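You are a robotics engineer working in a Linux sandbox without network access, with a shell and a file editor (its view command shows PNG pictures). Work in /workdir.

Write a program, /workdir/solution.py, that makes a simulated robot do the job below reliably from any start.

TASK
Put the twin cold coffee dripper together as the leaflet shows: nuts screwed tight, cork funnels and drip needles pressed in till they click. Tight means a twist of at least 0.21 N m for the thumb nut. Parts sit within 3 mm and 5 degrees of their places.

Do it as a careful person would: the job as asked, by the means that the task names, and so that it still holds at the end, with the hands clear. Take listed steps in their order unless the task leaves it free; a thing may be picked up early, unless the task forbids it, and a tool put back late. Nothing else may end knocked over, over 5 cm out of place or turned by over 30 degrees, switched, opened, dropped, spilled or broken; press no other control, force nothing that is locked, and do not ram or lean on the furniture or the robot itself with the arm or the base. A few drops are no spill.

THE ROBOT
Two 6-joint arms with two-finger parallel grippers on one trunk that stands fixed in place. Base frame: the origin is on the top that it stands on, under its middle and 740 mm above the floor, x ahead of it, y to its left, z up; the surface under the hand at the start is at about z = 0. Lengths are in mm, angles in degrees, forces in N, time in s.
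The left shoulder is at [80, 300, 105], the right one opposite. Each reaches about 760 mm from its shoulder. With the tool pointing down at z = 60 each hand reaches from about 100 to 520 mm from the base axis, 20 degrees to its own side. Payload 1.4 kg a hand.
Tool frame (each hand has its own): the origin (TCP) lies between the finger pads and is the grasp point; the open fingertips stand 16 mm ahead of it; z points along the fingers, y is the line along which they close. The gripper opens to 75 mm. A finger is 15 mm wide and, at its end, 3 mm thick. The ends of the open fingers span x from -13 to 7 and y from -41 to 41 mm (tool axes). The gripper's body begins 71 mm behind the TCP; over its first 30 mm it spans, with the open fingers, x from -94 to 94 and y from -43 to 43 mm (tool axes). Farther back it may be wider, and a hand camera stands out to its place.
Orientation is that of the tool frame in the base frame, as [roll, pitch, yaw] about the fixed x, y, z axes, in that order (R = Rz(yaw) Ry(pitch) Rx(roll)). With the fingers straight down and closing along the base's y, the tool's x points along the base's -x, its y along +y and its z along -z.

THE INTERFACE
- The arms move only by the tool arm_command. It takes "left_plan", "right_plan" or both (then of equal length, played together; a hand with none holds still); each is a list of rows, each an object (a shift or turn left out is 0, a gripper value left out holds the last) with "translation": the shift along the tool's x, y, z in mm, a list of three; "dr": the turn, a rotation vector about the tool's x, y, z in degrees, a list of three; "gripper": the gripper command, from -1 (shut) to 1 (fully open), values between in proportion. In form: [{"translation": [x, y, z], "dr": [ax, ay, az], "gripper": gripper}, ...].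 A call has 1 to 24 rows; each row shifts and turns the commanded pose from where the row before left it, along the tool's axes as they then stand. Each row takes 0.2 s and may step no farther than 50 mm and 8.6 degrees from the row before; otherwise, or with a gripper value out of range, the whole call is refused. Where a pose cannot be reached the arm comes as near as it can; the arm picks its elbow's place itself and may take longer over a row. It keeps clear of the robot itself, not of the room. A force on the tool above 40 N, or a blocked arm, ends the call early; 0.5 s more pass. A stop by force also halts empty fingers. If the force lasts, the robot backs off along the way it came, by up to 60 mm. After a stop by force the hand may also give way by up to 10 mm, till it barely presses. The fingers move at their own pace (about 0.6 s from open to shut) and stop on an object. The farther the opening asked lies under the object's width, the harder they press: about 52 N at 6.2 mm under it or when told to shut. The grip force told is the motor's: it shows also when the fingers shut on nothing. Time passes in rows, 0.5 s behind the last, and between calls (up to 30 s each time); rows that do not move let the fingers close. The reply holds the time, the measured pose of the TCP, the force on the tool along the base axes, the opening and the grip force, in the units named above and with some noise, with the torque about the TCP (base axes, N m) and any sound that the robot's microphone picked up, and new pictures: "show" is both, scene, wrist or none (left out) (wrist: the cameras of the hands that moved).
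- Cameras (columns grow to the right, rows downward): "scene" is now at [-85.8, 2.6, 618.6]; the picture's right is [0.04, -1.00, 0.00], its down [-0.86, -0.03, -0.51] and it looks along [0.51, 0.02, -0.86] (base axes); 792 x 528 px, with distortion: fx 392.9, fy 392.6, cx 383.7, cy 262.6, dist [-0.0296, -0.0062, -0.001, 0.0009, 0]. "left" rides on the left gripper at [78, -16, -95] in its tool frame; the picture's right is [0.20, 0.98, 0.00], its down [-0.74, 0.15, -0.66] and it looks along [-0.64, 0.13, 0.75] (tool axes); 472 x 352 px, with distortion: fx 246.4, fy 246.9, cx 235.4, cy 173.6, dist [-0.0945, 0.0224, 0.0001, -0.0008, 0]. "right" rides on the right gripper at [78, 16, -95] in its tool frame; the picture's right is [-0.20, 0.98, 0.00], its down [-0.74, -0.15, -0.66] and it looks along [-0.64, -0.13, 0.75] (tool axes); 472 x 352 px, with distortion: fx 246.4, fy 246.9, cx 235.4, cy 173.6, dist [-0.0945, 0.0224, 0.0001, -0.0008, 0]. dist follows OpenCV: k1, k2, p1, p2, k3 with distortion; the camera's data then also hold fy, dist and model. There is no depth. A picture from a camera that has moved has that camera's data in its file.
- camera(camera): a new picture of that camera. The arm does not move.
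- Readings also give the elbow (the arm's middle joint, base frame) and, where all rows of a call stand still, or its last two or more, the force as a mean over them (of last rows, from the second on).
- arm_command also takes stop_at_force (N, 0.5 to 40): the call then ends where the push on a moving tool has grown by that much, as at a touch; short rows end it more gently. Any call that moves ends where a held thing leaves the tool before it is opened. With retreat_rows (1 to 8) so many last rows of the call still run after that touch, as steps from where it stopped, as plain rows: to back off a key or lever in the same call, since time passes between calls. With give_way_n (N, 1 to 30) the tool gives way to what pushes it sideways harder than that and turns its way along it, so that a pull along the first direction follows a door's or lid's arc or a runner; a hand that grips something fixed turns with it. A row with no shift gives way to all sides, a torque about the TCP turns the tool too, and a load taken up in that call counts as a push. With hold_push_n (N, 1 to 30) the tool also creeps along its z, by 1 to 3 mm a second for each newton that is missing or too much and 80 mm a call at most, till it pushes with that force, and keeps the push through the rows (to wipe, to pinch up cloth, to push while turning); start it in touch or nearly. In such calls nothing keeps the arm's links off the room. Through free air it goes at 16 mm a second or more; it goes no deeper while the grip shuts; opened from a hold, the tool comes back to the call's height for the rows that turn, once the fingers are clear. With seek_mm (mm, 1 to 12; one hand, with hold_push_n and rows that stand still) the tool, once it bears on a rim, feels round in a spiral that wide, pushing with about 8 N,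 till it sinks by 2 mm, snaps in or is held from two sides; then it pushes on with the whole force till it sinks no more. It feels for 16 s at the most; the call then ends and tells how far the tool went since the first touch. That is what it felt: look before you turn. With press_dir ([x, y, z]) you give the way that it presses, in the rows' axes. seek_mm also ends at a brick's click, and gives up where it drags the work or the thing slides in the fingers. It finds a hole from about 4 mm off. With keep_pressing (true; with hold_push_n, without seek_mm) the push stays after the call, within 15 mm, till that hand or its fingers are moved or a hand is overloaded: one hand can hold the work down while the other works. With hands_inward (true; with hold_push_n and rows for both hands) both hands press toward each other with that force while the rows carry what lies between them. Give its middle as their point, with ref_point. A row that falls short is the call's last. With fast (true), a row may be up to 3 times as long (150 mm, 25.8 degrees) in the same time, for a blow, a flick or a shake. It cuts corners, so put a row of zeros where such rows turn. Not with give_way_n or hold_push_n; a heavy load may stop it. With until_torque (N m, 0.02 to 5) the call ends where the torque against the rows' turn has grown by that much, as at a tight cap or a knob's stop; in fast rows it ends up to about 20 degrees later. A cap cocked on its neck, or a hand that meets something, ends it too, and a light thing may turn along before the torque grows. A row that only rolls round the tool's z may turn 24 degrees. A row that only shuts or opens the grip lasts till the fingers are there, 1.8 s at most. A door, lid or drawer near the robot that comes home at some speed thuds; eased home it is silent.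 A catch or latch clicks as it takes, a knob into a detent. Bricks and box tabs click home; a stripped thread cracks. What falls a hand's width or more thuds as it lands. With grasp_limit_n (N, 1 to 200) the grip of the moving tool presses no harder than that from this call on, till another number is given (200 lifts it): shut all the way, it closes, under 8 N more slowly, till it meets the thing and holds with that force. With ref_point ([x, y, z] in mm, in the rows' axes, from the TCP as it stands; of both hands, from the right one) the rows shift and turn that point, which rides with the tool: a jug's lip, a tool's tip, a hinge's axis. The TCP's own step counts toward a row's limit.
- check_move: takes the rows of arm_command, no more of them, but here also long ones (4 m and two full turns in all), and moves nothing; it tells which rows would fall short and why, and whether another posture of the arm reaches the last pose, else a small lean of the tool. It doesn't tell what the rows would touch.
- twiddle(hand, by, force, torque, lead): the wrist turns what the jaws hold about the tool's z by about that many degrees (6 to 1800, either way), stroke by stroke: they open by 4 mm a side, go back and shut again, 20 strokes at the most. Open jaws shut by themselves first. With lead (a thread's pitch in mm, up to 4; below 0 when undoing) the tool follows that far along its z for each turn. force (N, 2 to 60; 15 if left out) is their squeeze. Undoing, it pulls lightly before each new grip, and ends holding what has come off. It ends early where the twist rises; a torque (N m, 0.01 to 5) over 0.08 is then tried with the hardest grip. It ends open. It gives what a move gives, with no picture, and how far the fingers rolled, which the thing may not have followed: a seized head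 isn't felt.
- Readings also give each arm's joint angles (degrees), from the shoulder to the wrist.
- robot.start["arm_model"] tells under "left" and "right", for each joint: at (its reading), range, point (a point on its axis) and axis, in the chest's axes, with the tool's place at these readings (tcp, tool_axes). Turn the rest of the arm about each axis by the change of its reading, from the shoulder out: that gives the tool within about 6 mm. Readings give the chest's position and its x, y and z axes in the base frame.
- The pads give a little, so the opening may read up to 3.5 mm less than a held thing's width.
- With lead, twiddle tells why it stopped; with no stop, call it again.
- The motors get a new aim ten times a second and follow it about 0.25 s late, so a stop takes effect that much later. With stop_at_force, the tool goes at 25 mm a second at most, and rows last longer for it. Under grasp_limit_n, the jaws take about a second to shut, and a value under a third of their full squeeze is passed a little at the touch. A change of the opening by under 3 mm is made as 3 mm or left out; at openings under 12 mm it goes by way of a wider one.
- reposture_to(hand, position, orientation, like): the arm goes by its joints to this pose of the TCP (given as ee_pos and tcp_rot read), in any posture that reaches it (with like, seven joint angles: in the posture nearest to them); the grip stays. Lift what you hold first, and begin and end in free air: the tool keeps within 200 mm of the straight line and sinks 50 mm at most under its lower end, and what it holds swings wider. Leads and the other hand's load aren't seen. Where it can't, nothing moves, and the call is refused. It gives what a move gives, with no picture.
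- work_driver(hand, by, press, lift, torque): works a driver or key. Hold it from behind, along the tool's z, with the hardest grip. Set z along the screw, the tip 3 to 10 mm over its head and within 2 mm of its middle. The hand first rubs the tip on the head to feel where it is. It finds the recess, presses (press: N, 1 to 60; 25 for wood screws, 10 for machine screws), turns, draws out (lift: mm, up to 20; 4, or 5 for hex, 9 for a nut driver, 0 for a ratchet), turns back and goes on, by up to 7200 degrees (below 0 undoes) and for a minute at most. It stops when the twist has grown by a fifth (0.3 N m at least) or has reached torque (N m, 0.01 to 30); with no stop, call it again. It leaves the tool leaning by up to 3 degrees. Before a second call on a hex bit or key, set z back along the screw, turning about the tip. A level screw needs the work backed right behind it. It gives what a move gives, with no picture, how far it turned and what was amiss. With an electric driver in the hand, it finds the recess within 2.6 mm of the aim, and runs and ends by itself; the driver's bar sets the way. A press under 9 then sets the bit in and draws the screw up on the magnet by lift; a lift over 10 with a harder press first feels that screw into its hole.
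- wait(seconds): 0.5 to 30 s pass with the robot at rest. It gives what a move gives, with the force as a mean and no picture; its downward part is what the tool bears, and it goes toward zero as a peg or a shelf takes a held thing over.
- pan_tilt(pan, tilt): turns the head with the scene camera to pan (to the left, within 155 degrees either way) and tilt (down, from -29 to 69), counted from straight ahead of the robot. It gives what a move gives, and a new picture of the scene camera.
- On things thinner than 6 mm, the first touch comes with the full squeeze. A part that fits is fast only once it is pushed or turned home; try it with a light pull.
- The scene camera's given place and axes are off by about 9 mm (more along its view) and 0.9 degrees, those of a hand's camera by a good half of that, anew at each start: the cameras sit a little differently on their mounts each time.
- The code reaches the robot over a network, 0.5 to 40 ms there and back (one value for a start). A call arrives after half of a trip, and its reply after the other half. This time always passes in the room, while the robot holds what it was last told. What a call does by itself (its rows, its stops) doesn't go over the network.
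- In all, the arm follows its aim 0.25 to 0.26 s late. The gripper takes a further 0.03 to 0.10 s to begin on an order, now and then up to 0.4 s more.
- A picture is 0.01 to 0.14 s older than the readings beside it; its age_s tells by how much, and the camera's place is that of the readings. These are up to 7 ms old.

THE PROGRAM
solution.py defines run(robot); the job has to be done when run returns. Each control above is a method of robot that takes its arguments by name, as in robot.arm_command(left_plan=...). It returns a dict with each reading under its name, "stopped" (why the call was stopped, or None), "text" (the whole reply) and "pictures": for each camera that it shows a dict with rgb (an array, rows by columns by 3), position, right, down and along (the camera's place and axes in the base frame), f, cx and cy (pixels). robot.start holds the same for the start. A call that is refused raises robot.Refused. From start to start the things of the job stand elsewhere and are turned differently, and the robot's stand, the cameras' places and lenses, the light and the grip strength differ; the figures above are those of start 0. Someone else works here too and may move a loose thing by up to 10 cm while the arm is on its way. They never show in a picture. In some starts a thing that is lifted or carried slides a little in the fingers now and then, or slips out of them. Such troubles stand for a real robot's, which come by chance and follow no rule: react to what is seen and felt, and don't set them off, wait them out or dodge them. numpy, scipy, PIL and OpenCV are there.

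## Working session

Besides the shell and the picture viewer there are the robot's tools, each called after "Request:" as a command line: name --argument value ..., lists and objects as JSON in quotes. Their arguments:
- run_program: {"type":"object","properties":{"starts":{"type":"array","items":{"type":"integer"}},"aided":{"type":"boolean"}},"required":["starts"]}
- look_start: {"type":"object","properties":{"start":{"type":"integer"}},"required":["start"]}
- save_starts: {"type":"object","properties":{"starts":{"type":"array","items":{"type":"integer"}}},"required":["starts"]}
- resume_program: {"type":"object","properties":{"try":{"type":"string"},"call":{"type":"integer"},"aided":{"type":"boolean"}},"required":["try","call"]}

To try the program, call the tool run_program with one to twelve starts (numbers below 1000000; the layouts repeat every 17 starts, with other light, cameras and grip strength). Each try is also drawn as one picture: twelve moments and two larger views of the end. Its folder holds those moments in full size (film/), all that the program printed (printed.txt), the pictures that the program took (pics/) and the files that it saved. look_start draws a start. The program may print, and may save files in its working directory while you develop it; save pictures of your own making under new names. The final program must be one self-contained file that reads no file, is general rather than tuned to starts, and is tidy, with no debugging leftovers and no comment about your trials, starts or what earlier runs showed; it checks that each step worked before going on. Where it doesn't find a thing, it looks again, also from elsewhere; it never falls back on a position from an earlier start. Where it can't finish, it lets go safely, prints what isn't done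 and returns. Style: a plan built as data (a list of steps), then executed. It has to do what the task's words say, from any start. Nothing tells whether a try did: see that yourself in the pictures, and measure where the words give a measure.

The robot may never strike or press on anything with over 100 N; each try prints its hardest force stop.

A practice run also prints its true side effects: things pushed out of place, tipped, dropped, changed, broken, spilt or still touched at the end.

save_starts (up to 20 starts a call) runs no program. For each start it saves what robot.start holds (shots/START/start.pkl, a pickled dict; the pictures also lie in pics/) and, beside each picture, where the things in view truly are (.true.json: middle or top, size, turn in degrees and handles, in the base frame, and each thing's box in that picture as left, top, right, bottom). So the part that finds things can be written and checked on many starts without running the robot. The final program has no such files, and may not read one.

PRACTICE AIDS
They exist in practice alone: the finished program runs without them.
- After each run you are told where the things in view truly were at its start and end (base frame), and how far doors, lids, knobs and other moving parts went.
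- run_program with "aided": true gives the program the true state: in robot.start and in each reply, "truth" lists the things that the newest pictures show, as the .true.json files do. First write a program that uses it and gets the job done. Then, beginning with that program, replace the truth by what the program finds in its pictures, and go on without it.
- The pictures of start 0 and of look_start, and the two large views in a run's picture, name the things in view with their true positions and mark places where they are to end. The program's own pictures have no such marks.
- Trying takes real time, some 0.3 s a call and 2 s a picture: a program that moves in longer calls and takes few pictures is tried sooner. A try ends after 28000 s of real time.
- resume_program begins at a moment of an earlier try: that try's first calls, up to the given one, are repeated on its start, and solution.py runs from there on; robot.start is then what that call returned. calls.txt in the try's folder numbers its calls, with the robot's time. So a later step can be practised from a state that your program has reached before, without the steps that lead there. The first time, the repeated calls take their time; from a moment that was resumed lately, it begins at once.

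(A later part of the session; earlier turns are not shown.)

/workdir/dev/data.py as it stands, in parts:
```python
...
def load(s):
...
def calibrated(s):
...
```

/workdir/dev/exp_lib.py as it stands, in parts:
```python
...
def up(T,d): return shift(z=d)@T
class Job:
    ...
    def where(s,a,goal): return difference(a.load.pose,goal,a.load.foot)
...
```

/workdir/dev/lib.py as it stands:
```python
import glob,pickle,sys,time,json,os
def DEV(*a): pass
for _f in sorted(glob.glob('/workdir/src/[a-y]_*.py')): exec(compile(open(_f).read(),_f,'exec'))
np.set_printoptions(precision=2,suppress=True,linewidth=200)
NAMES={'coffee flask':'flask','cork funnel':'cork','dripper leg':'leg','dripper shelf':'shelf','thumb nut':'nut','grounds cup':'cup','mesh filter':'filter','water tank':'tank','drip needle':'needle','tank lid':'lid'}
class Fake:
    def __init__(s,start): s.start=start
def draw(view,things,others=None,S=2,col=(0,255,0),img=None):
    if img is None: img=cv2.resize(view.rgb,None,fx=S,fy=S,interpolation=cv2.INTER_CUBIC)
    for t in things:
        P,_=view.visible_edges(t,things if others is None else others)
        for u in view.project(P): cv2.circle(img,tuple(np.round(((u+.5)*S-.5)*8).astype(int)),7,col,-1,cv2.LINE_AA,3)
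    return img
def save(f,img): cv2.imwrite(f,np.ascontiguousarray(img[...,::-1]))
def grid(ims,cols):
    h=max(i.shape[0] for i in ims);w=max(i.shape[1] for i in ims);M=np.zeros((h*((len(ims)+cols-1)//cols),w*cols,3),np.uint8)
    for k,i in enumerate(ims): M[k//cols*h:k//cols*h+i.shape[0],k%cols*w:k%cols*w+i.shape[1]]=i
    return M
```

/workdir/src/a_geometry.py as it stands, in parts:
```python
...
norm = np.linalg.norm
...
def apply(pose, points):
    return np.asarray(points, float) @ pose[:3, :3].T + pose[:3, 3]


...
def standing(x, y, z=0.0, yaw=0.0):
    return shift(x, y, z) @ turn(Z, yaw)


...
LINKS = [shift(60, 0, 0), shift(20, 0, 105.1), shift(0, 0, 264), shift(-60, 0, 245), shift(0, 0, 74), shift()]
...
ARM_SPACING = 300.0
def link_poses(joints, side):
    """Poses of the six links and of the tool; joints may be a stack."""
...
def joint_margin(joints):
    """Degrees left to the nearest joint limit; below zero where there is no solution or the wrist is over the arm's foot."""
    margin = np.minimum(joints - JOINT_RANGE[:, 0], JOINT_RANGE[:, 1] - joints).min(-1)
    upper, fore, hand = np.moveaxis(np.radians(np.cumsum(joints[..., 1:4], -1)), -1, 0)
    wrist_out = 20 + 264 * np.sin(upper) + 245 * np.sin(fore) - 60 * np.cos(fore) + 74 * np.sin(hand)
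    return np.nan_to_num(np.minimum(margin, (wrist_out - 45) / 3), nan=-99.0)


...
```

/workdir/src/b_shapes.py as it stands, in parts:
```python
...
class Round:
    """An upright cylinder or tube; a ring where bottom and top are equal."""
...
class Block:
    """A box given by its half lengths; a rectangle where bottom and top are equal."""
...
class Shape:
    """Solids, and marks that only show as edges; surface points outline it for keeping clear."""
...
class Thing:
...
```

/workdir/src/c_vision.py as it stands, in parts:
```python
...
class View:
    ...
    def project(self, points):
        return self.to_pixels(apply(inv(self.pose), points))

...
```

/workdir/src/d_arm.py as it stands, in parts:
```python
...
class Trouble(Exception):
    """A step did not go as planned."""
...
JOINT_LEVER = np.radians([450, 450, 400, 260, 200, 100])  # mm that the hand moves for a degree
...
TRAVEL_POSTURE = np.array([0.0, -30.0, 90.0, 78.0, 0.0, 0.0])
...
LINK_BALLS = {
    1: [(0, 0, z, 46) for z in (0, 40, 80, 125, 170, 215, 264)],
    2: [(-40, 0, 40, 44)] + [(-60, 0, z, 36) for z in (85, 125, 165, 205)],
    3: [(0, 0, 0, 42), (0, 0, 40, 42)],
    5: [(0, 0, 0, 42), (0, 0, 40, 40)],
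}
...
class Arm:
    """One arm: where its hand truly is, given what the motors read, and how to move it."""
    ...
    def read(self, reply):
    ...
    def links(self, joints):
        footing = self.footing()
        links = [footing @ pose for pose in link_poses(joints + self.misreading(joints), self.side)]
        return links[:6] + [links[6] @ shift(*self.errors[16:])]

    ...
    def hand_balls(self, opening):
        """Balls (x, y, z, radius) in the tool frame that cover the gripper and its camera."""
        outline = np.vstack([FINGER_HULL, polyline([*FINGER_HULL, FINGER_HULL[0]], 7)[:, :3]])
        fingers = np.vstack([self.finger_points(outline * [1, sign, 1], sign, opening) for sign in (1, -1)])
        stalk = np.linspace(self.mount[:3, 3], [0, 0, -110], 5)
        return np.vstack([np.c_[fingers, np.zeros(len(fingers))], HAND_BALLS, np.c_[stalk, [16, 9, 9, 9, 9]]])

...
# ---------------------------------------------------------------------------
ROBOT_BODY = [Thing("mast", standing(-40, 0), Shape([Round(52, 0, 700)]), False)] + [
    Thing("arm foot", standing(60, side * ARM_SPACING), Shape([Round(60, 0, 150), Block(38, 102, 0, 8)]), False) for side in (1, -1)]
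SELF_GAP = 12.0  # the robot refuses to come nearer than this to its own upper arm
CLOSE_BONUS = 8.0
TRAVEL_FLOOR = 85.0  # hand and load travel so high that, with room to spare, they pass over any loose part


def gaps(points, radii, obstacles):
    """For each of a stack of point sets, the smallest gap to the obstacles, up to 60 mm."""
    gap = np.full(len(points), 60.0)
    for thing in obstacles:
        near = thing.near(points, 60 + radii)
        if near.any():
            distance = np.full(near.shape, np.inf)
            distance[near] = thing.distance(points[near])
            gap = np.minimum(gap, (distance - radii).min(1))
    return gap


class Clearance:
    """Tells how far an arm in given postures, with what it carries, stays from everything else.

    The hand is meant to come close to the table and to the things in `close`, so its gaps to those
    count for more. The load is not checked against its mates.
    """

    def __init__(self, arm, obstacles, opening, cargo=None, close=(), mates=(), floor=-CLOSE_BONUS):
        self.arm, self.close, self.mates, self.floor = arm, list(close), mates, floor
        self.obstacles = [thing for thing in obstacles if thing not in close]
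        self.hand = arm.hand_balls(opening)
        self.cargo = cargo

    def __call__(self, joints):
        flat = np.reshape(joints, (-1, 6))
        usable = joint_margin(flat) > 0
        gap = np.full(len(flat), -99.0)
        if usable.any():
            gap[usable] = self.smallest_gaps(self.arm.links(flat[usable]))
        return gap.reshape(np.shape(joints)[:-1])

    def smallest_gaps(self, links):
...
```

```bash
cd /workdir; cat dev/exp_lib.py dev/e4.py dev/e5.py dev/e6.py dev/e7.py dev/e8.py
```

```text
GRASP={ # height of pad point, pad point along tool z, width, opening, lift
 'flask':(60,4,54,75,30),'cork':(12,10,56,75,25),'leg':(102,4,16,40,22),'shelf':(5,10,58,75,25),'nut':(11,10,26,46,25),
 'cup':(56,4,54,75,30),'filter':(54,9,12,34,25),'tank':(80,4,56,75,25),'needle':(81,9,12,34,30),'lid':(13,10,56,75,25)}
def grasp_pose(kind,pose,heading,lean):
    h,z,*_=GRASP[kind]
    return tool_pose(apply(pose,[0,0,h]),heading,lean)@shift(1.5,0,-z)
def up(T,d): return shift(z=d)@T
class Job:
    def __init__(s,r):
        s.r=r;s.arms={h:Arm(r,h) for h in SIDES};s.k=0
    def world0(s):
        cal=pickle.load(open('/workdir/dev/cal0c.pkl','rb'))
        for h,a in s.arms.items(): a.errors,a.mount=cal[h]
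        y0=-30
        def T(k,x,y,z=0): return Thing(k,standing(x,y,z))
        s.base=T('base',370,y0)
        s.things=[s.base,T('shelf',245,y0,12),T('leg rack',490,y0),T('needle rack',230,y0-215),T('leg',490,y0+50,4),T('leg',490,y0-50,4),T('needle',230,y0-187,8),T('needle',230,y0-243,8),
          T('flask',113,-52),T('flask',235,-333),T('cork',106,101),T('cork',471,-270),T('cup',339,-254),T('cup',398,277),T('filter',132,-232),T('filter',231,335),T('lid',464,172),T('lid',477,-155),T('nut',200,244),T('nut',309,231),T('tank',506,275),T('tank',653,-326)]
        s.extra=[Thing('board',standing(600,y0),Shape([Block(35,195,0,320)])),Thing('stand',standing(430,y0+425),Shape([Block(55,55,0,200)]))]
    def dump(s,name):
        d=dict(things=[(t.kind,t.pose) for t in s.things],arms={h:(a.errors,a.mount,a.aim,a.grip,s.things.index(a.load) if a.load else None) for h,a in s.arms.items()})
        pickle.dump(d,open(f'state_{name}.pkl','wb'));s.r.say('CHECKPOINT',name,'after call',s.r.n)
    def restore(s,f):
        s.world0();d=pickle.load(open(f,'rb'))
        for t,(k,p) in zip(s.things,d['things']): t.pose=p
        for h,a in s.arms.items():
            a.errors,a.mount,a.aim,a.grip,i=d['arms'][h];a.load=None if i is None else s.things[i]
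    def find(s,kind,x,y): return min([t for t in s.things if t.kind==kind],key=lambda t:norm(t.foot[:2]-[x,y]))
    def clear(s,a,opening=None,mates=(),skip=()):
        return Clearance(a,[t for t in s.things+s.extra if t not in skip],a.opening if opening is None else opening,a.load,a.grip,mates)
    def go(s,a,q,**k):
        t=time.time();way=find_route(a.aim,q,s.clear(a,max(a.opening,k.get('opening') or 0)));s.r.say('route',len(way),round(time.time()-t,1))
        w=[]
        for x in way: w+=[x,x]
        return a.follow(w[:-1],**k)
    def park(s,a): s.go(a,np.r_[120*a.side,10,70,70,0,0])
    def snap(s,v,things,name):
        s.k+=1;save(f'v{s.k:02d}_{name}.png',draw(v,things,s.things))
    def choose(s,t,goal,entry,mates,leans,hands=('left','right'),heads=None,heads2=None):
        best=[]
        h,z,w,opening,lift=GRASP[t.kind]
        for hn in hands:
            a=s.arms[hn]
            for lean in leans:
                res=[]
                for pose,hs,rise,carry in ((t.pose,heads,lift,False),(goal,heads2,entry+10,True)):
                    hs=np.arange(-180,180,10.) if hs is None else np.array(hs,float)
                    T=np.array([[up(grasp_pose(t.kind,pose,x,lean),d) for d in (0,rise/2,rise)] for x in hs]);q=a.joints_for(T)
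                    c=Clearance(a,[x for x in s.things+s.extra if x is not t],opening if not carry else w+14)(q.reshape(-1,6)).reshape(-1,3)
                    m=joint_margin(q).min(1);sc=np.minimum(m,6)+np.minimum(c[:,1:].min(1),15)+2*np.minimum(c[:,0],6)-.04*np.abs(q[:,0,4])-.03*np.abs(q[:,0,5])-100*(m<2.5)-100*(c.min(1)<1)
                    i=np.nan_to_num(sc,nan=-999).argmax();res.append((sc[i],hs[i],round(m[i],1),c[i].round(1)))
                best.append((np.nan_to_num(res[0][0]+res[1][0]-.3*abs(lean-10),nan=-999),hn,lean,res))
        b=max(best,key=lambda b:b[0]);s.r.say('choice',b)
        assert b[0]>-50
        return s.arms[b[1]],b[2],b[3][0][1],b[3][1][1]
    def glide(s,a,Ts,force=0,point=None,rest=0,**k):
        q=a.joints_for(np.array(Ts));assert joint_margin(q).min()>-3,q
        ff=np.degrees(a.jacobian(a.joints,point)[:3].T@(-UP*force))/JOINT_STIFFNESS if force else 0
        return a.follow(np.clip(q+a.bias+ff,JOINT_RANGE[:,0]+.2,JOINT_RANGE[:,1]-.2),rest=rest,**k)
    def settle(s,a,T,point,tol=1.2,n=3):
        errs=[]
        for i in range(n+1):
            err=apply(a.tool()@inv(T),point)-point;errs.append(err.round(1).tolist())
            if i==n or norm(err[:2])<tol and abs(err[2])<1.5*tol: break
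            a.bias=a.bias+.8*(a.joints_for(T)-a.joints);s.glide(a,[T])
        s.r.say('settle',errs,'rot',difference(T,a.tool(),point)[3:],'bias',a.bias)
    def pick(s,a,t,heading,lean):
        h,z,w,opening,lift=GRASP[t.kind];rise=max(lift,t.shape.height-h+35);a.bias=np.zeros(6)
        H=next(H for H in [up(grasp_pose(t.kind,t.pose,heading,lean+e),rise) for e in range(0,40,5)] if joint_margin(a.joints_for(H))>2)
        v=a.view(s.go(a,a.joints_for(H),opening=opening,rest=1,show='wrist'))
        p0=t.pose;x,sd=align(v,[t],s.things,t.pose,[6,6,.7,0,0,2 if t.kind in('leg','shelf') else 0],search=motion_grid((6,1),(6,1),0,0,0,0))
        s.r.say('look',t.kind,x,sd,v.agreement(t,s.things),t.foot,truth_near(a.reply,t.kind,t.foot));s.snap(v,[t],'look')
        T=grasp_pose(t.kind,t.pose,heading+(x[5] if t.kind in('leg','shelf') else 0),lean)
        a.follow(a.line(H,up(T,1.5),15),rest=0)
        s.settle(a,T,T[:3,3],1.5,3)
        a.follow([a.aim],opening=0,rest=4)
        a.load,a.grip=t,inv(a.tool())@t.pose;a.grip[1,3]-=apply(a.grip,[0,0,h])[1]
        s.r.say('gripped',a.opening,a.reply[a.name+'_gripper_force'])
        T=a.tool();s.glide(a,[up(T,d) for d in np.linspace(0,lift+3,4)[1:]])
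    def measure(s,a,v,refs,name='hover'):
        t=a.load;h=GRASP[t.kind][0];fr=a.tool()@shift(-1.5,0,GRASP[t.kind][1])
        x,sd=align(v,[t],s.things,fr,[.7,.5,.7,.5,1,.5],(2,1.5,1.5));a.grip=inv(a.tool())@t.pose
        s.r.say('inhand',x,sd,v.agreement(t,s.things),'centre',apply(t.pose,[0,0,t.shape.height/2]),'tilt',round(tilt_of(t.pose),1),truth_near(a.reply,t.kind,t.foot))
        old=[r.pose for r in refs];fr=shift(*t.foot)
        x,sd=align(v,refs,s.things,fr,[2,2,2,.5,.5,.5]);s.r.say('refs',x,sd,[np.round(v.agreement(r,s.things),2).tolist() for r in refs]);s.snap(v,refs+[t],name)
        for r,p in zip(refs,old): r.pose=p
        return fr@nudge(x)@inv(fr)
    def hover(s,a,goal,entry,heading,refs,gap=10):
        t=a.load
        goal=goal@turn(Z,wrap(heading-heading_of(goal@inv(a.grip))) if t.kind not in('leg','shelf') else 180*round((heading-heading_of(goal@inv(a.grip)))/180))
        v=a.view(s.go(a,a.joints_for(up(goal,entry+gap)@inv(a.grip)),rest=2,show='wrist',pace=.7))
        M=s.measure(a,v,refs)
        return M@goal
    def where(s,a,goal): return difference(a.load.pose,goal,a.load.foot)
    def release(s,a,goal,rise=45):
        t=a.load;a.load=None;w=GRASP[t.kind][2]
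        a.follow([a.joints],rest=0)
        a.follow([a.aim],opening=min(75,w+16),rest=3);t.pose=goal;T=a.tool()
        qs=next(qs for qs in [a.line(T,up(T,rise)@turn(Y,-e),15) for e in range(0,40,4)] if joint_margin(qs).min()>1)
        v=a.view(a.follow(qs,rest=1,show='wrist'));s.snap(v,[t],'done');s.r.say('released',t.kind,goal[:3,3],truth_near(a.reply,t.kind,t.foot))
def run(robot):
    r=Log(robot);j=Job(r)
    try: experiment(r,j)
    except Exception: r.say(traceback.format_exc());print('CRASH')
    r.save()

def insert(r,j,a,goal,entry,radius=0,off=(0,0),depth=None,corner=0,tries=8):
    t=a.load;G=lambda P:P@inv(a.grip);a.bias=np.zeros(6);h=np.radians(heading_of(G(goal)));u=-np.array([np.cos(h),np.sin(h),0]);s=np.cross(UP,u);c=goal[:3,3]
    def P(z,o=0,th=0,d=0):
        m=nudge(np.r_[(u+corner*s)*d+UP*z+o,(s-corner*u)*th],c+u*radius+corner*8*s);return G(m@goal)
    th=4 if radius else 0;z0=None
    for k in range(tries):
        o=np.r_[off,0]+(1.3*np.sqrt(k)*np.array([np.cos(2.4*k),np.sin(2.4*k),0]));d=-2.5 if th else 0
        j.glide(a,[P(entry+4,o,th,d)]);T=P(entry+4,o,th,d);j.settle(a,T,apply(T@a.grip,[0,0,0]),1.3,2)
        if th:
            j.glide(a,[P(entry,o,th,d),P(entry-5,o,th,d)]);r.say(' touch',j.where(a,goal))
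            j.glide(a,[P(entry-6,o,th,x) for x in(1,4,7)]);r.say(' drag',j.where(a,goal))
            j.glide(a,[P(entry-7,o,th/2,6),P(entry-8,o,0,4),P(entry-9,o,0,0)])
        else: j.glide(a,[P(z,o) for z in(entry,entry-4,entry-8)])
        w=j.where(a,goal);r.say('try',k,w)
        if w[2]<entry-3.5 or tries==1: break
    else: raise Trouble('not in')
    o=np.r_[w[:2],0]*.5;end=-3 if depth is None else depth
    if entry-8>end:
        j.glide(a,[P(z,o) for z in np.linspace(entry-8,end,int((entry-end)/5)+1)[1:]]);r.say('down',j.where(a,goal))
def press(r,j,a,goal,forces,at=0):
    T=a.tool()
    for F in forces:
        o=j.glide(a,[T],F,a.load.foot+UP*at);r.say('press',F,j.where(a,goal))
        if 'heard' in o: break
    j.glide(a,[a.tool()]);r.say('relaxed',j.where(a,goal))
def land(r,j,a,g,entry,tries=10,tol=.9,inz=3):
    G=lambda z,o:shift(*o,z)@g@inv(a.grip);a.bias=np.zeros(6)
    for k in range(tries):
        o=1.1*np.sqrt(k)*np.array([np.cos(2.4*k),np.sin(2.4*k)])
        for i in range(5):
            j.glide(a,[G(entry+z,o) for z in (9,9,6,3.5)]);e=j.where(a,g);err=e[:3]-[*o,entry+3.5];r.say('  aim',err,e[3:])
            ok=norm(err[:2])<tol and abs(err[2])<2.5
            a.bias=a.bias+(.3 if ok else .7)*(a.joints_for(G(entry+3.5,o))-a.joints)
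            if ok: break
        j.glide(a,[G(entry+z,o) for z in (1,-2,-5)]);w=j.where(a,g);r.say('peck',k,o,w)
        if w[2]<entry-inz: return o
    raise Trouble('not in')
def sink(r,j,a,g,z0,z1,o=(0,0)):
    j.glide(a,[shift(*o,z)@g@inv(a.grip) for z in np.linspace(z0,z1,int((z0-z1)/5)+2)[1:]]);r.say('down',j.where(a,g))
def press2(r,j,a,goal,forces,h,show='none'):
    q0=a.joints.copy();p=apply(a.load.pose,[0,0,h]);tq=np.degrees(a.jacobian(q0,p)[:3].T@-UP)
    flex=JOINT_FLEX
    for F in forces:
        aim=q0+F*tq*(1/JOINT_STIFFNESS+flex/1000);r.say('margin',joint_margin(aim),aim-q0)
        if joint_margin(aim)<0: break
        o=a.follow([aim],rest=1,show=show);r.say('press',F,j.where(a,goal),o[a.name+'_contact_force'],[truth_near(o,k,p) for k in('needle','tank')])
        if 'heard' in o: break
    a.follow([q0-(q0-a.joints)*.3]);r.say('relaxed',j.where(a,goal))
def arc(a,g,h0,h1,z,step):
    base=g@turn(Z,-heading_of(g@inv(a.grip)))
    hs=np.linspace(h0,h1,int(np.ceil(abs(h1-h0)/step))+1)[1:]
    return [up(base@turn(Z,h),z)@inv(a.grip) for h in hs]
def send(r,a,qs,ws,**k):
    P=link_poses(np.array([a.aim]+list(qs)),a.side)[-1];st=inv(P[:-1])@P[1:]
    rows=[dict(translation=s[:3,3].tolist(),dr=v.tolist(),gripper=float(np.clip(2*w/75-1,-1,1))) for s,v,w in zip(st,rotation_vector(st),ws)]
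    o=a.read(r.arm_command(**{a.name+'_plan':rows},**k));a.aim=qs[-1];return o
def experiment(r,j):
    j.restore('/workdir/runs/022_start0/state_snug.pkl');L,R=j.arms['left'],j.arms['right'];a=L;a.bias=np.zeros(6)
    a.read(r.start);a.resync()
    goal=j.base.pose@shift(0,115,136);goal=goal@turn(Z,wrap(10-heading_of(goal@inv(a.grip))))
    g=shift(.2,1.4,.2)@goal
    z=1.5;h=-110
    for n in range(3):
        back=list(a.joints_for(np.array(arc(a,g,h,35,z,23))));h=-100
        o=send(r,a,[a.aim]*2+back+[back[-1]]*3,[40]*(2+len(back))+[0]*3,fast=True,show='wrist');r.say(truth_near(o,'nut',g[:3,3]));j.dump(f'grip{n}')
        for T in arc(a,g,35,-100,z,15):
            o=send(r,a,list(a.joints_for(np.array([blend(a.tool(a.aim),T,.5),T,T,T]))),[0]*4,fast=True,show='wrist')
            r.say('step',j.where(a,g),a.aim-a.joints,o['left_moment'],truth_near(o,'nut',g[:3,3]),truth_near(o,'leg',g[:3,3]))
            if o.get('heard'): return
def experiment(r,j):
    j.restore('/workdir/runs/027_start0/state_needledown.pkl');L,R=j.arms['left'],j.arms['right'];a=L;a.read(r.start)
    goal=standing(370,20,211.5);g=shift(-2.2,1.2,-.3)@goal@turn(Z,yaw_of(a.load.pose))
    q0=a.joints.copy();p=apply(a.load.pose,[0,0,81]);tq=np.degrees(a.jacobian(q0,p)[:3].T@-UP)*(1/JOINT_STIFFNESS+JOINT_FLEX/1000)
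    a.follow([q0+12*tq],rest=0)
    d=a.jacobian(q0,p)@tq;r.say('dir',d)
    Rm=link_poses(a.aim,1)[-1][:3,:3]
    for F in (19,19,19,22,22):
        o=a.read(r.arm_command(left_plan=[{'dr':(Rm.T@d[3:]*.7).tolist()}]*3,hold_push_n=F,press_dir=(Rm.T@d[:3]/norm(d[:3])).tolist(),show='wrist'));r.say('press',F,j.where(a,g),[truth_near(o,k,p) for k in('needle','tank')])
        if 'heard' in o or o['stopped']: break
    a.resync(q0+1.5*tq);o=r.camera(camera='left');r.say('relaxed',j.where(a,g),[truth_near(o,k,p) for k in('needle','tank')])
    j.release(a,goal);j.dump('needle')
    shelf=j.find('shelf',370,-30);cup=j.find('cup',370,20);tank=j.find('tank',370,20);needle=j.find('needle',370,20)
    t=j.find('lid',464,172);goal=standing(370,20,274-7.5)
    a,lean,h1,h2=j.choose(t,goal,34,[],[40,45,50],['left'])
    j.pick(a,t,h1,lean);g=j.hover(a,goal,34,h2,[needle,cup,tank]);j.dump('lidhover');a.bias=np.zeros(6)
    o=land(r,j,a,g,34);sink(r,j,a,g,29,12,o);o=land(r,j,a,g,7.5);sink(r,j,a,g,3,-2,o);j.release(a,goal);j.dump('lid')
def experiment(r,j):
    a=j.arms['right'];rng=np.random.default_rng(1);out=[]
    a.resync(np.array([0,-10,80,80,0,0.]));q0=a.aim
    C=Clearance(a,[],50)
    n=0
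    while n<260:
        P=np.array([tool_pose([rng.uniform(-50,300),rng.uniform(-520,30),rng.choice([rng.uniform(60,120),rng.uniform(60,380)])],rng.uniform(-180,180),rng.uniform(-10,70)) for i in range(400)])
        Q=a.joints_for(P);ok=joint_margin(Q)>2;Q=Q[ok];c=C(Q)
        for q in Q[(c<8)&(c>-25)]:
            mid=np.r_[q[0],q0[1:]];path=np.linspace(mid,q,60);c=C(path);k=np.argmax(c<45) if (c<45).any() else 0
            if k<3: continue
            qs=np.vstack([np.linspace(q0,mid,4)[1:],np.linspace(mid,path[k-1],5)[1:],np.linspace(path[k-1],q,18)[1:]])
            if C(np.linspace(q0,mid,10)).min()<40: continue
            T=link_poses(np.vstack([q0,qs]),-1)[-1];st=inv(T[:-1])@T[1:]
            rows=[dict(translation=s[:3,3].tolist(),dr=v.tolist()) for s,v in zip(st,rotation_vector(st))]
            try: o=r.r.check_move(right_plan=rows)
            except r.Refused as e: r.say('refused',e);continue
            out.append((qs,o['text']));n+=1
            if n<6: r.say({k:v for k,v in o.items() if k!='pictures'})
    pickle.dump(out,open('probe.pkl','wb'))
def experiment(r,j):
    j.restore('/workdir/runs/031_start0/state_lidhover.pkl');L,R=j.arms['left'],j.arms['right'];a=L;a.read(r.start);a.resync()
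    o=r.camera(camera='left');r.say([t for t in o['truth'] if NAMES[t['name']] in('lid','tank','needle')])
    j.release(a,standing(370,20,272))
    o=r.camera(camera='scene');r.say([t for t in o['truth'] if NAMES[t['name']] in('lid','tank','needle')])
    o=r.wait(seconds=1)
    o=r.camera(camera='left');r.say([t for t in o['truth'] if NAMES[t['name']] in('lid','tank','needle')])
    j.dump('lid')
PARK=lambda a:np.array([135*a.side,20,55,75,0,0.])
def viewpoints(arm,target,distance):
    az,el,roll=(g.ravel() for g in np.meshgrid(np.arange(0,360,20.),[35.,50,65,80],np.arange(0,360,30.)))
    cam=shift(*target)@turn(Z,az)@turn(Y,90+el)@shift(z=-distance)@turn(Z,roll)@turn(X,-15)
    return arm.joints_for(cam@inv(arm.mount)),el
def experiment(r,j):
    for a in j.arms.values():
        a.resync();a.follow([np.r_[a.aim[0],TRAVEL_POSTURE[1:]],np.r_[90*a.side,TRAVEL_POSTURE[1:]],PARK(a)],opening=75)
    seen=[]
    o=r.camera(camera='scene');seen+=o['truth']
    for p in (-40,40,0): seen+=r.pan_tilt(pan=p,tilt=55)['truth']
    y0=[t for t in seen if t['name']=='dripper shelf'][0]['centre'][1]
    j.things=[Thing('base',standing(370,y0)),Thing('leg rack',standing(490,y0)),Thing('needle rack',standing(230,y0-215))]
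    for t in seen:
        c=t['centre'];k=NAMES[t['name']]
        if not any(x.kind==k and norm(x.foot[:2]-c[:2])<5 for x in j.things): j.things.append(Thing(k,standing(c[0],c[1],t['foot_top_z'][0])))
    j.extra=[Thing('board',standing(640,y0),Shape([Block(80,1200,0,330)])),Thing('stand',standing(430,y0+425),Shape([Block(65,65,0,210)])),Thing('x',standing(400,y0+1000),Shape([Block(300,300,0,260)])),Thing('low',standing(400,y0),Shape([Block(300,1200,0,70)]))]
    rng=np.random.default_rng(int(abs(r.start['head pan, tilt'][0])*10))
    for a in j.arms.values():
        done=[]
        targets=[(np.array([370,y0,20.]),d) for d in (340,300,260)]
        near=[t for t in j.things if t.kind not in('base','leg rack','needle rack','leg','shelf','needle') and np.hypot(t.foot[0]-60,t.foot[1]-300*a.side)<480]
        targets+=[(near[i].foot+[0,0,20],220) for i in rng.permutation(len(near))[:3]]
        for target,d in targets:
            for dd in (d,d+50,d+100):
                q,el=viewpoints(a,target,dd);ok=joint_margin(q)>4;q,el=q[ok],el[ok]
                if not len(q): continue
                c=j.clear(a,75)(q);sc=el*.5-.03*travel(q,a.aim)-1000*(c<35)
                if done and d>220: sc+=.6*np.minimum(np.min([norm((q-x)[:,3:],axis=1) for x in done],0),70)
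                i=sc.argmax()
                if sc[i]>-500: break
            else: r.say('no view',target);continue
            r.say('view',a.name,target,dd,q[i],el[i],c[i]);done.append(q[i])
            j.go(a,q[i],rest=2,show='wrist')
        j.go(a,PARK(a))
```

```bash
cd /workdir; python3 - <<'E'
import re
p='src/d_arm.py';s=open(p).read()
i=s.index('ROBOT_BODY = [')
s=s[:i]+'''ROBOT_BODY = [Thing("mast", standing(-40, 0), Shape([Round(52, 0, 700)]), False)] + [
    Thing("arm foot", standing(60, side * ARM_SPACING), Shape([Round(60, 0, 150), Block(38, 102, 0, 8)]), False) for side in (1, -1)]
PARKED = {side: np.array([135.0 * side, 20.0, 55.0, 75.0, 0.0, 0.0]) for side in (1, -1)}
PARKED_ARMS = {side: Thing("upper arm", link_poses(PARKED[side], side)[1], Shape([Round(48, 0, 290)]), False) for side in (1, -1)}
SELF_GAP = 12.0  # the robot refuses to come nearer than this to its own upper arm
CLOSE_BONUS = 8.0
THINGS, BODY, CLUTTER, HAND_HEIGHT, LOAD_HEIGHT = range(5)  # the gaps that a Clearance tells
TRAVEL_ROOM = np.array([28.0, 22.0, 28.0, 112.0, 112.0])  # high enough to pass over any loose part


def gaps(points, radii, obstacles):
    """For each of a stack of point sets, the smallest gap to the obstacles, up to 60 mm."""
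    gap = np.full(len(points), 60.0)
    for thing in obstacles:
        near = thing.near(points, 60 + radii)
        if near.any():
            distance = np.full(near.shape, np.inf)
            distance[near] = thing.distance(points[near])
            gap = np.minimum(gap, (distance - radii).min(1))
    return gap


class Clearance:
    """Tells how far an arm in given postures, with what it carries, stays from everything else.

    The hand is meant to come close to the things in `close`, so its gaps to those count for more.
    The cargo, given as points in the tool frame, is not checked against its mates.
    """

    def __init__(self, arm, obstacles, clutter, opening, cargo=None, close=(), mates=()):
        self.arm, self.clutter, self.close, self.mates = arm, [clutter], list(close), mates
        self.obstacles = [thing for thing in obstacles if thing not in close]
        self.hand, self.cargo = arm.hand_balls(opening), cargo

    def __call__(self, joints):
        flat = np.reshape(joints, (-1, 6))
        usable = joint_margin(flat) > -1
        found = np.full((len(flat), len(TRAVEL_ROOM)), -999.0)
        if usable.any():
            found[usable] = self.smallest_gaps(self.arm.links(flat[usable]))
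        return found.reshape(np.shape(joints)[:-1] + found.shape[1:])

    def smallest_gaps(self, links):
        def carried(*parts):
            points = [balls[:, :3] @ links[link][:, :3, :3].transpose(0, 2, 1) + links[link][:, None, :3, 3] for link, balls in parts]
            return np.concatenate(points, 1), np.concatenate([balls[:, 3] for link, balls in parts])

        def lowest(points, radii):
            return (points[..., 2] - radii).min(1)

        limbs = [(link, np.array(balls, float)) for link, balls in LINK_BALLS.items()]
        held = [] if self.cargo is None else [(6, np.c_[self.cargo, np.zeros(len(self.cargo))])]
        arm, hand, front = carried((1, limbs[0][1][2:]), *limbs[1:]), carried((6, self.hand)), carried((6, self.hand), *held)
        things = [gaps(*hand, self.obstacles), gaps(*hand, self.close) + CLOSE_BONUS, gaps(*arm, self.obstacles + self.close)]
        if held:
            things.append(gaps(*carried(*held), [thing for thing in self.obstacles + self.close if thing not in self.mates]))
        along, offset = links[1][:, None, :3, 2], front[0] - links[1][:, None, :3, 3]
        beside = offset - along * np.clip((offset * along).sum(-1, keepdims=True), 0, LINKS[2][2, 3])
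        body = ROBOT_BODY + [PARKED_ARMS[-self.arm.side]]
        own = [(norm(beside, axis=-1) - front[1]).min(1) - LINK_BALLS[1][0][3] - SELF_GAP,
               gaps(*front, body), gaps(*carried(*limbs[1:]), body), gaps(*arm, ROBOT_BODY[:1])]
        return np.c_[np.min(things, 0), np.min(own, 0), np.minimum(gaps(*front, self.clutter), gaps(*arm, self.clutter)),
                     np.minimum(lowest(*hand), lowest(*carried(*limbs[1:]))), lowest(*front)]


def travel(a, b):
    return norm((np.asarray(a) - b) * JOINT_LEVER, axis=-1)


def find_route(start, goal, clearance, room=TRAVEL_ROOM):
    """Waypoints from one posture to another that keep room around the arm, less near both ends."""
    start_gaps, goal_gaps = clearance(np.array([start, goal])) - 1.5

    def roomy(path):
        near_ends = np.minimum(start_gaps + 0.12 * travel(path, start)[:, None], goal_gaps + 0.12 * travel(path, goal)[:, None])
        return (clearance(path) >= np.minimum(room, near_ends)).all()

    def free(a, b):
        path = np.linspace(a, b, int(travel(a, b) / 14) + 3)
        return all(roomy(path[k::3]) for k in range(3))

    if free(start, goal):
        return [goal]
    random = np.random.default_rng(0)
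    raised = [np.r_[end[0], TRAVEL_POSTURE[1:]] for end in (start, goal)]
    vias = [end + share * (high - end) for share in (0.25, 0.5, 1.0) for end, high in zip((start, goal), raised)]
    vias[4:4] = [(start + goal) / 2 + share * ((raised[0] + raised[1]) - (start + goal)) / 2 for share in (0.3, 0.6)]
    trees = [[[start]], [[goal]]]
    for attempt in range(250):
        if attempt < len(vias):
            via = vias[attempt]
        else:
            ends = random.permutation([start, goal, *raised])
            via = ends[0] + random.uniform(0, 0.7) * (ends[1] - ends[0]) + random.normal(0, [12, 10, 10, 12, 10, 15])
        if not roomy(via[None]):
            continue
        branches = []
        for tree in trees:
            nearest = sorted(tree, key=lambda branch: travel(branch[-1], via) + 40 * len(branch))[:3]
            branch = next((branch for branch in nearest if free(branch[-1], via)), None)
            if branch:
                tree.append(branch + [via])
                branches.append(branch)
        if len(branches) == 2:
            return (branches[0] + [via] + branches[1][::-1])[1:]
    if room[THINGS] > 15:
        return find_route(start, goal, clearance, room - 9)
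    raise Trouble("there is no free way for the arm")
'''
open(p,'w').write(s)
E
python3 - <<'E'
import pickle,collections,re
P=pickle.load(open('/workdir/runs/026_start0/probe.pkl','rb'))
print(collections.Counter(re.sub(r'[-\d.]+','N',t)[:200] for q,t in P).most_common(6))
for q,t in P[:40]:
    if 'body' in t: print(t[:500]);break
E
```

```text
[('every row is in reach', 68), ("right hand would fall short: row N, N (row N: the arm would meet the robot's body; short by N mm and N degrees; no clear posture reaches the last pose from here; it does with the tool turned by [N, N,", 20), ("right hand would fall short: row N, N, N (row N: the arm would meet the robot's body; short by N mm and N degrees; no clear posture reaches the last pose from here; it does with the tool turned by [N,", 16), ("right hand would fall short: row N (row N: the arm would meet the robot's body; short by N mm and N degrees; no clear posture reaches the last pose from here; it does with the tool turned by [N, N, N]", 16), ("right hand would fall short: row N, N, N, N, N (row N: the arm would meet the robot's body; short by N mm and N degrees; no clear posture reaches the last pose from here; it does with the tool turned ", 14), ("right hand would fall short: row N, N, N, N (row N: the arm would meet the robot's body; short by N mm and N degrees; no clear posture reaches the last pose from here; it does with the tool turned by ", 13)]
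right hand would fall short: row 18, 19, 20, 21, 22, 23, 24 (row 18: the arm would meet the robot's body; short by 7.0 mm and 1.0 degrees; no clear posture reaches the last pose from here)
```

```bash
cd /workdir; cat > /tmp/v.py <<'E'
exec(open('/workdir/dev/data.py').read())
ims=[]
for s in (7,16):
    arms,head,TT,V=calibrated(s)
    v=V[2];f=ROBOT_BODY[1]
    im=draw(v,[f]+[t for t in TT if t.kind=='nut'],[],S=3)
    u=(v.project(np.array([100,300,60.]))*3).astype(int)
    ims.append(im[max(0,u[1]-350):u[1]+300,max(0,u[0]-350):u[0]+350])
save('/tmp/a.png',grid(ims,2))
E
python3 /tmp/v.py
```

```text
(no output)
```

View /tmp/a.png

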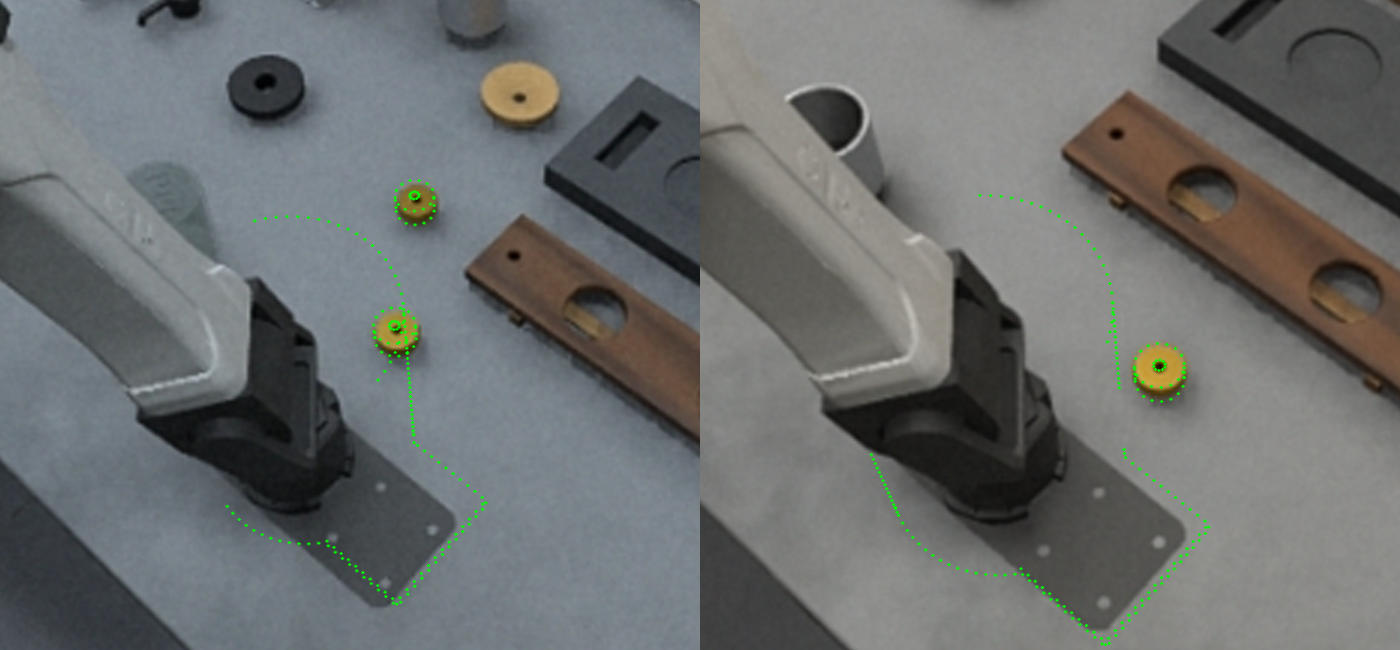

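```bash
cd /workdir; cat > /tmp/p.py <<'E'
exec(open('/workdir/dev/data.py').read())
import re
log,T,y0=load(0);a=Arm(Fake(log[0][2]),'right')
P=pickle.load(open('/workdir/runs/026_start0/probe.pkl','rb'))
hand=a.hand_balls(75)
def comp(q):
    L=link_poses(q,-1);pts=apply(L[6],hand[:,:3]);r=hand[:,3]
    off=pts-L[1][:3,3];al=L[1][:3,2];t=np.clip(off@al,0,264);up=norm(off-t[:,None]*al,axis=1)-r
    rad=np.hypot(pts[:,0]-60,pts[:,1]+300)-r;rad=np.where(pts[:,2]-r<110,rad,999)
    mast=ROBOT_BODY[0].distance(pts)-r
    lim=np.vstack([np.c_[apply(L[k],np.array(b,float)[:,:3]),np.array(b)[:,3]] for k,b in LINK_BALLS.items() if k>1])
    ml=(ROBOT_BODY[0].distance(lim[:,:3])-lim[:,3]).min()
    i=up.argmin();j=rad.argmin()
    return up[i],t[i],i,rad[j],pts[j,2],j,min(mast.min(),ml)
print(len(hand))
okm=[];bad=[]
for qs,t in P:
    m=re.search(r"row (\d+): the arm would meet",t)
    n=int(m.group(1))-1 if m else len(qs)
    if 'fall short' in t and not m: continue
    okm+= [comp(q) for q in qs[:n]]
    if m: bad.append(comp(qs[n]))
okm=np.array(okm);bad=np.array(bad)
print('ok min up',np.sort(okm[:,0])[:15]);print('ok rad',okm[np.argsort(okm[:,3])[:12]])
b=bad[bad[:,6]>15]
print(len(bad),len(b));print('up-limited pct',np.percentile(b[:,0],[5,25,50,75,90,100]))
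print(b[np.argsort(-b[:,0])][:25])
print('mast',np.percentile(bad[bad[:,6]<=15][:,6],[5,50,95]),np.sort(okm[:,6])[:10])
E
python3 /tmp/p.py
```

```text
178
ok min up [28.54 30.15 30.51 30.82 32.85 33.05 33.42 33.5  34.24 34.57 34.81 34.94 35.41 35.47 35.56]
ok rad [[ 37.71   0.   173.    53.   119.06 173.   137.27]
 [ 39.39   0.   173.    54.56 118.46 173.   187.49]
 [ 44.39   0.   173.    59.22 125.39 173.    84.26]
 [ 45.45   0.    77.    60.26 109.33  79.    57.43]
 [ 47.74  42.63   4.    62.27 120.68 173.   171.16]
 [ 35.74  75.09 173.    62.73  66.41   0.   107.58]
 [ 50.84  44.12   4.    63.23 125.79 173.   171.26]
 [ 44.27   0.   173.    63.38 114.02 173.   104.5 ]
 [ 45.75   0.   173.    63.46  95.78 173.    71.48]
 [ 47.09   4.35  99.    63.47 108.14  96.   188.96]
 [ 48.49   0.    11.    63.5  109.13  20.   198.25]
 [ 47.07   0.   173.    63.81 108.37 173.    88.42]]
196 189
up-limited pct [33.27 40.35 43.64 45.54 48.15 58.04]
[[ 58.04   0.   175.    73.19  62.32 173.   188.71]
 [ 55.     0.   173.   999.   140.08   0.    40.54]
 [ 53.79  24.63  87.    88.43 106.27 127.   182.22]
 [ 53.78   0.   173.   999.   149.56   0.    38.41]
 [ 53.45  23.     5.    79.71 104.65  44.   138.14]
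 [ 52.43  14.12   5.    78.66 108.06  43.   146.09]
 [ 51.93   0.   173.   204.1  109.92 162.   141.77]
 [ 51.07   0.   173.   201.56 108.55  81.    81.8 ]
 [ 50.55   0.   173.   194.66 105.57  79.   145.79]
 [ 50.37   0.    44.    71.38 105.45  46.   121.49]
 [ 50.32  13.66 111.    72.26 104.57  99.   137.35]
 [ 50.12  10.94 113.    76.55 104.92 123.   136.24]
 [ 50.02  18.15  87.    79.75 107.16 125.   131.36]
 [ 49.79   0.   173.   999.   118.09   0.   186.32]
 [ 49.42   0.   173.    64.25 125.56 173.   191.24]
 [ 49.21  12.18   5.    81.14 109.98  42.   110.59]
 [ 48.9    0.   173.   999.   131.71   0.   135.6 ]
 [ 48.31   0.   173.   174.24 109.49 159.   210.88]
 [ 48.19   0.   173.   999.   141.11   0.    66.52]
 [ 48.15   0.   173.   999.   167.85   0.   136.55]
 [ 48.11   0.   128.    67.57 108.88 129.   172.  ]
 [ 47.91   0.   102.    66.46 107.7  100.   172.68]
 [ 47.73   3.87 173.   185.19 107.63 163.    94.39]
 [ 47.26   0.   173.   191.72 109.97  81.    86.02]
 [ 47.23   0.   173.   999.   139.63   0.    68.7 ]]
mast [-24.47 -10.16   2.25] [-22.06 -21.74 -21.06 -20.47 -20.1  -19.95 -19.87 -19.41 -18.86 -18.81]
```

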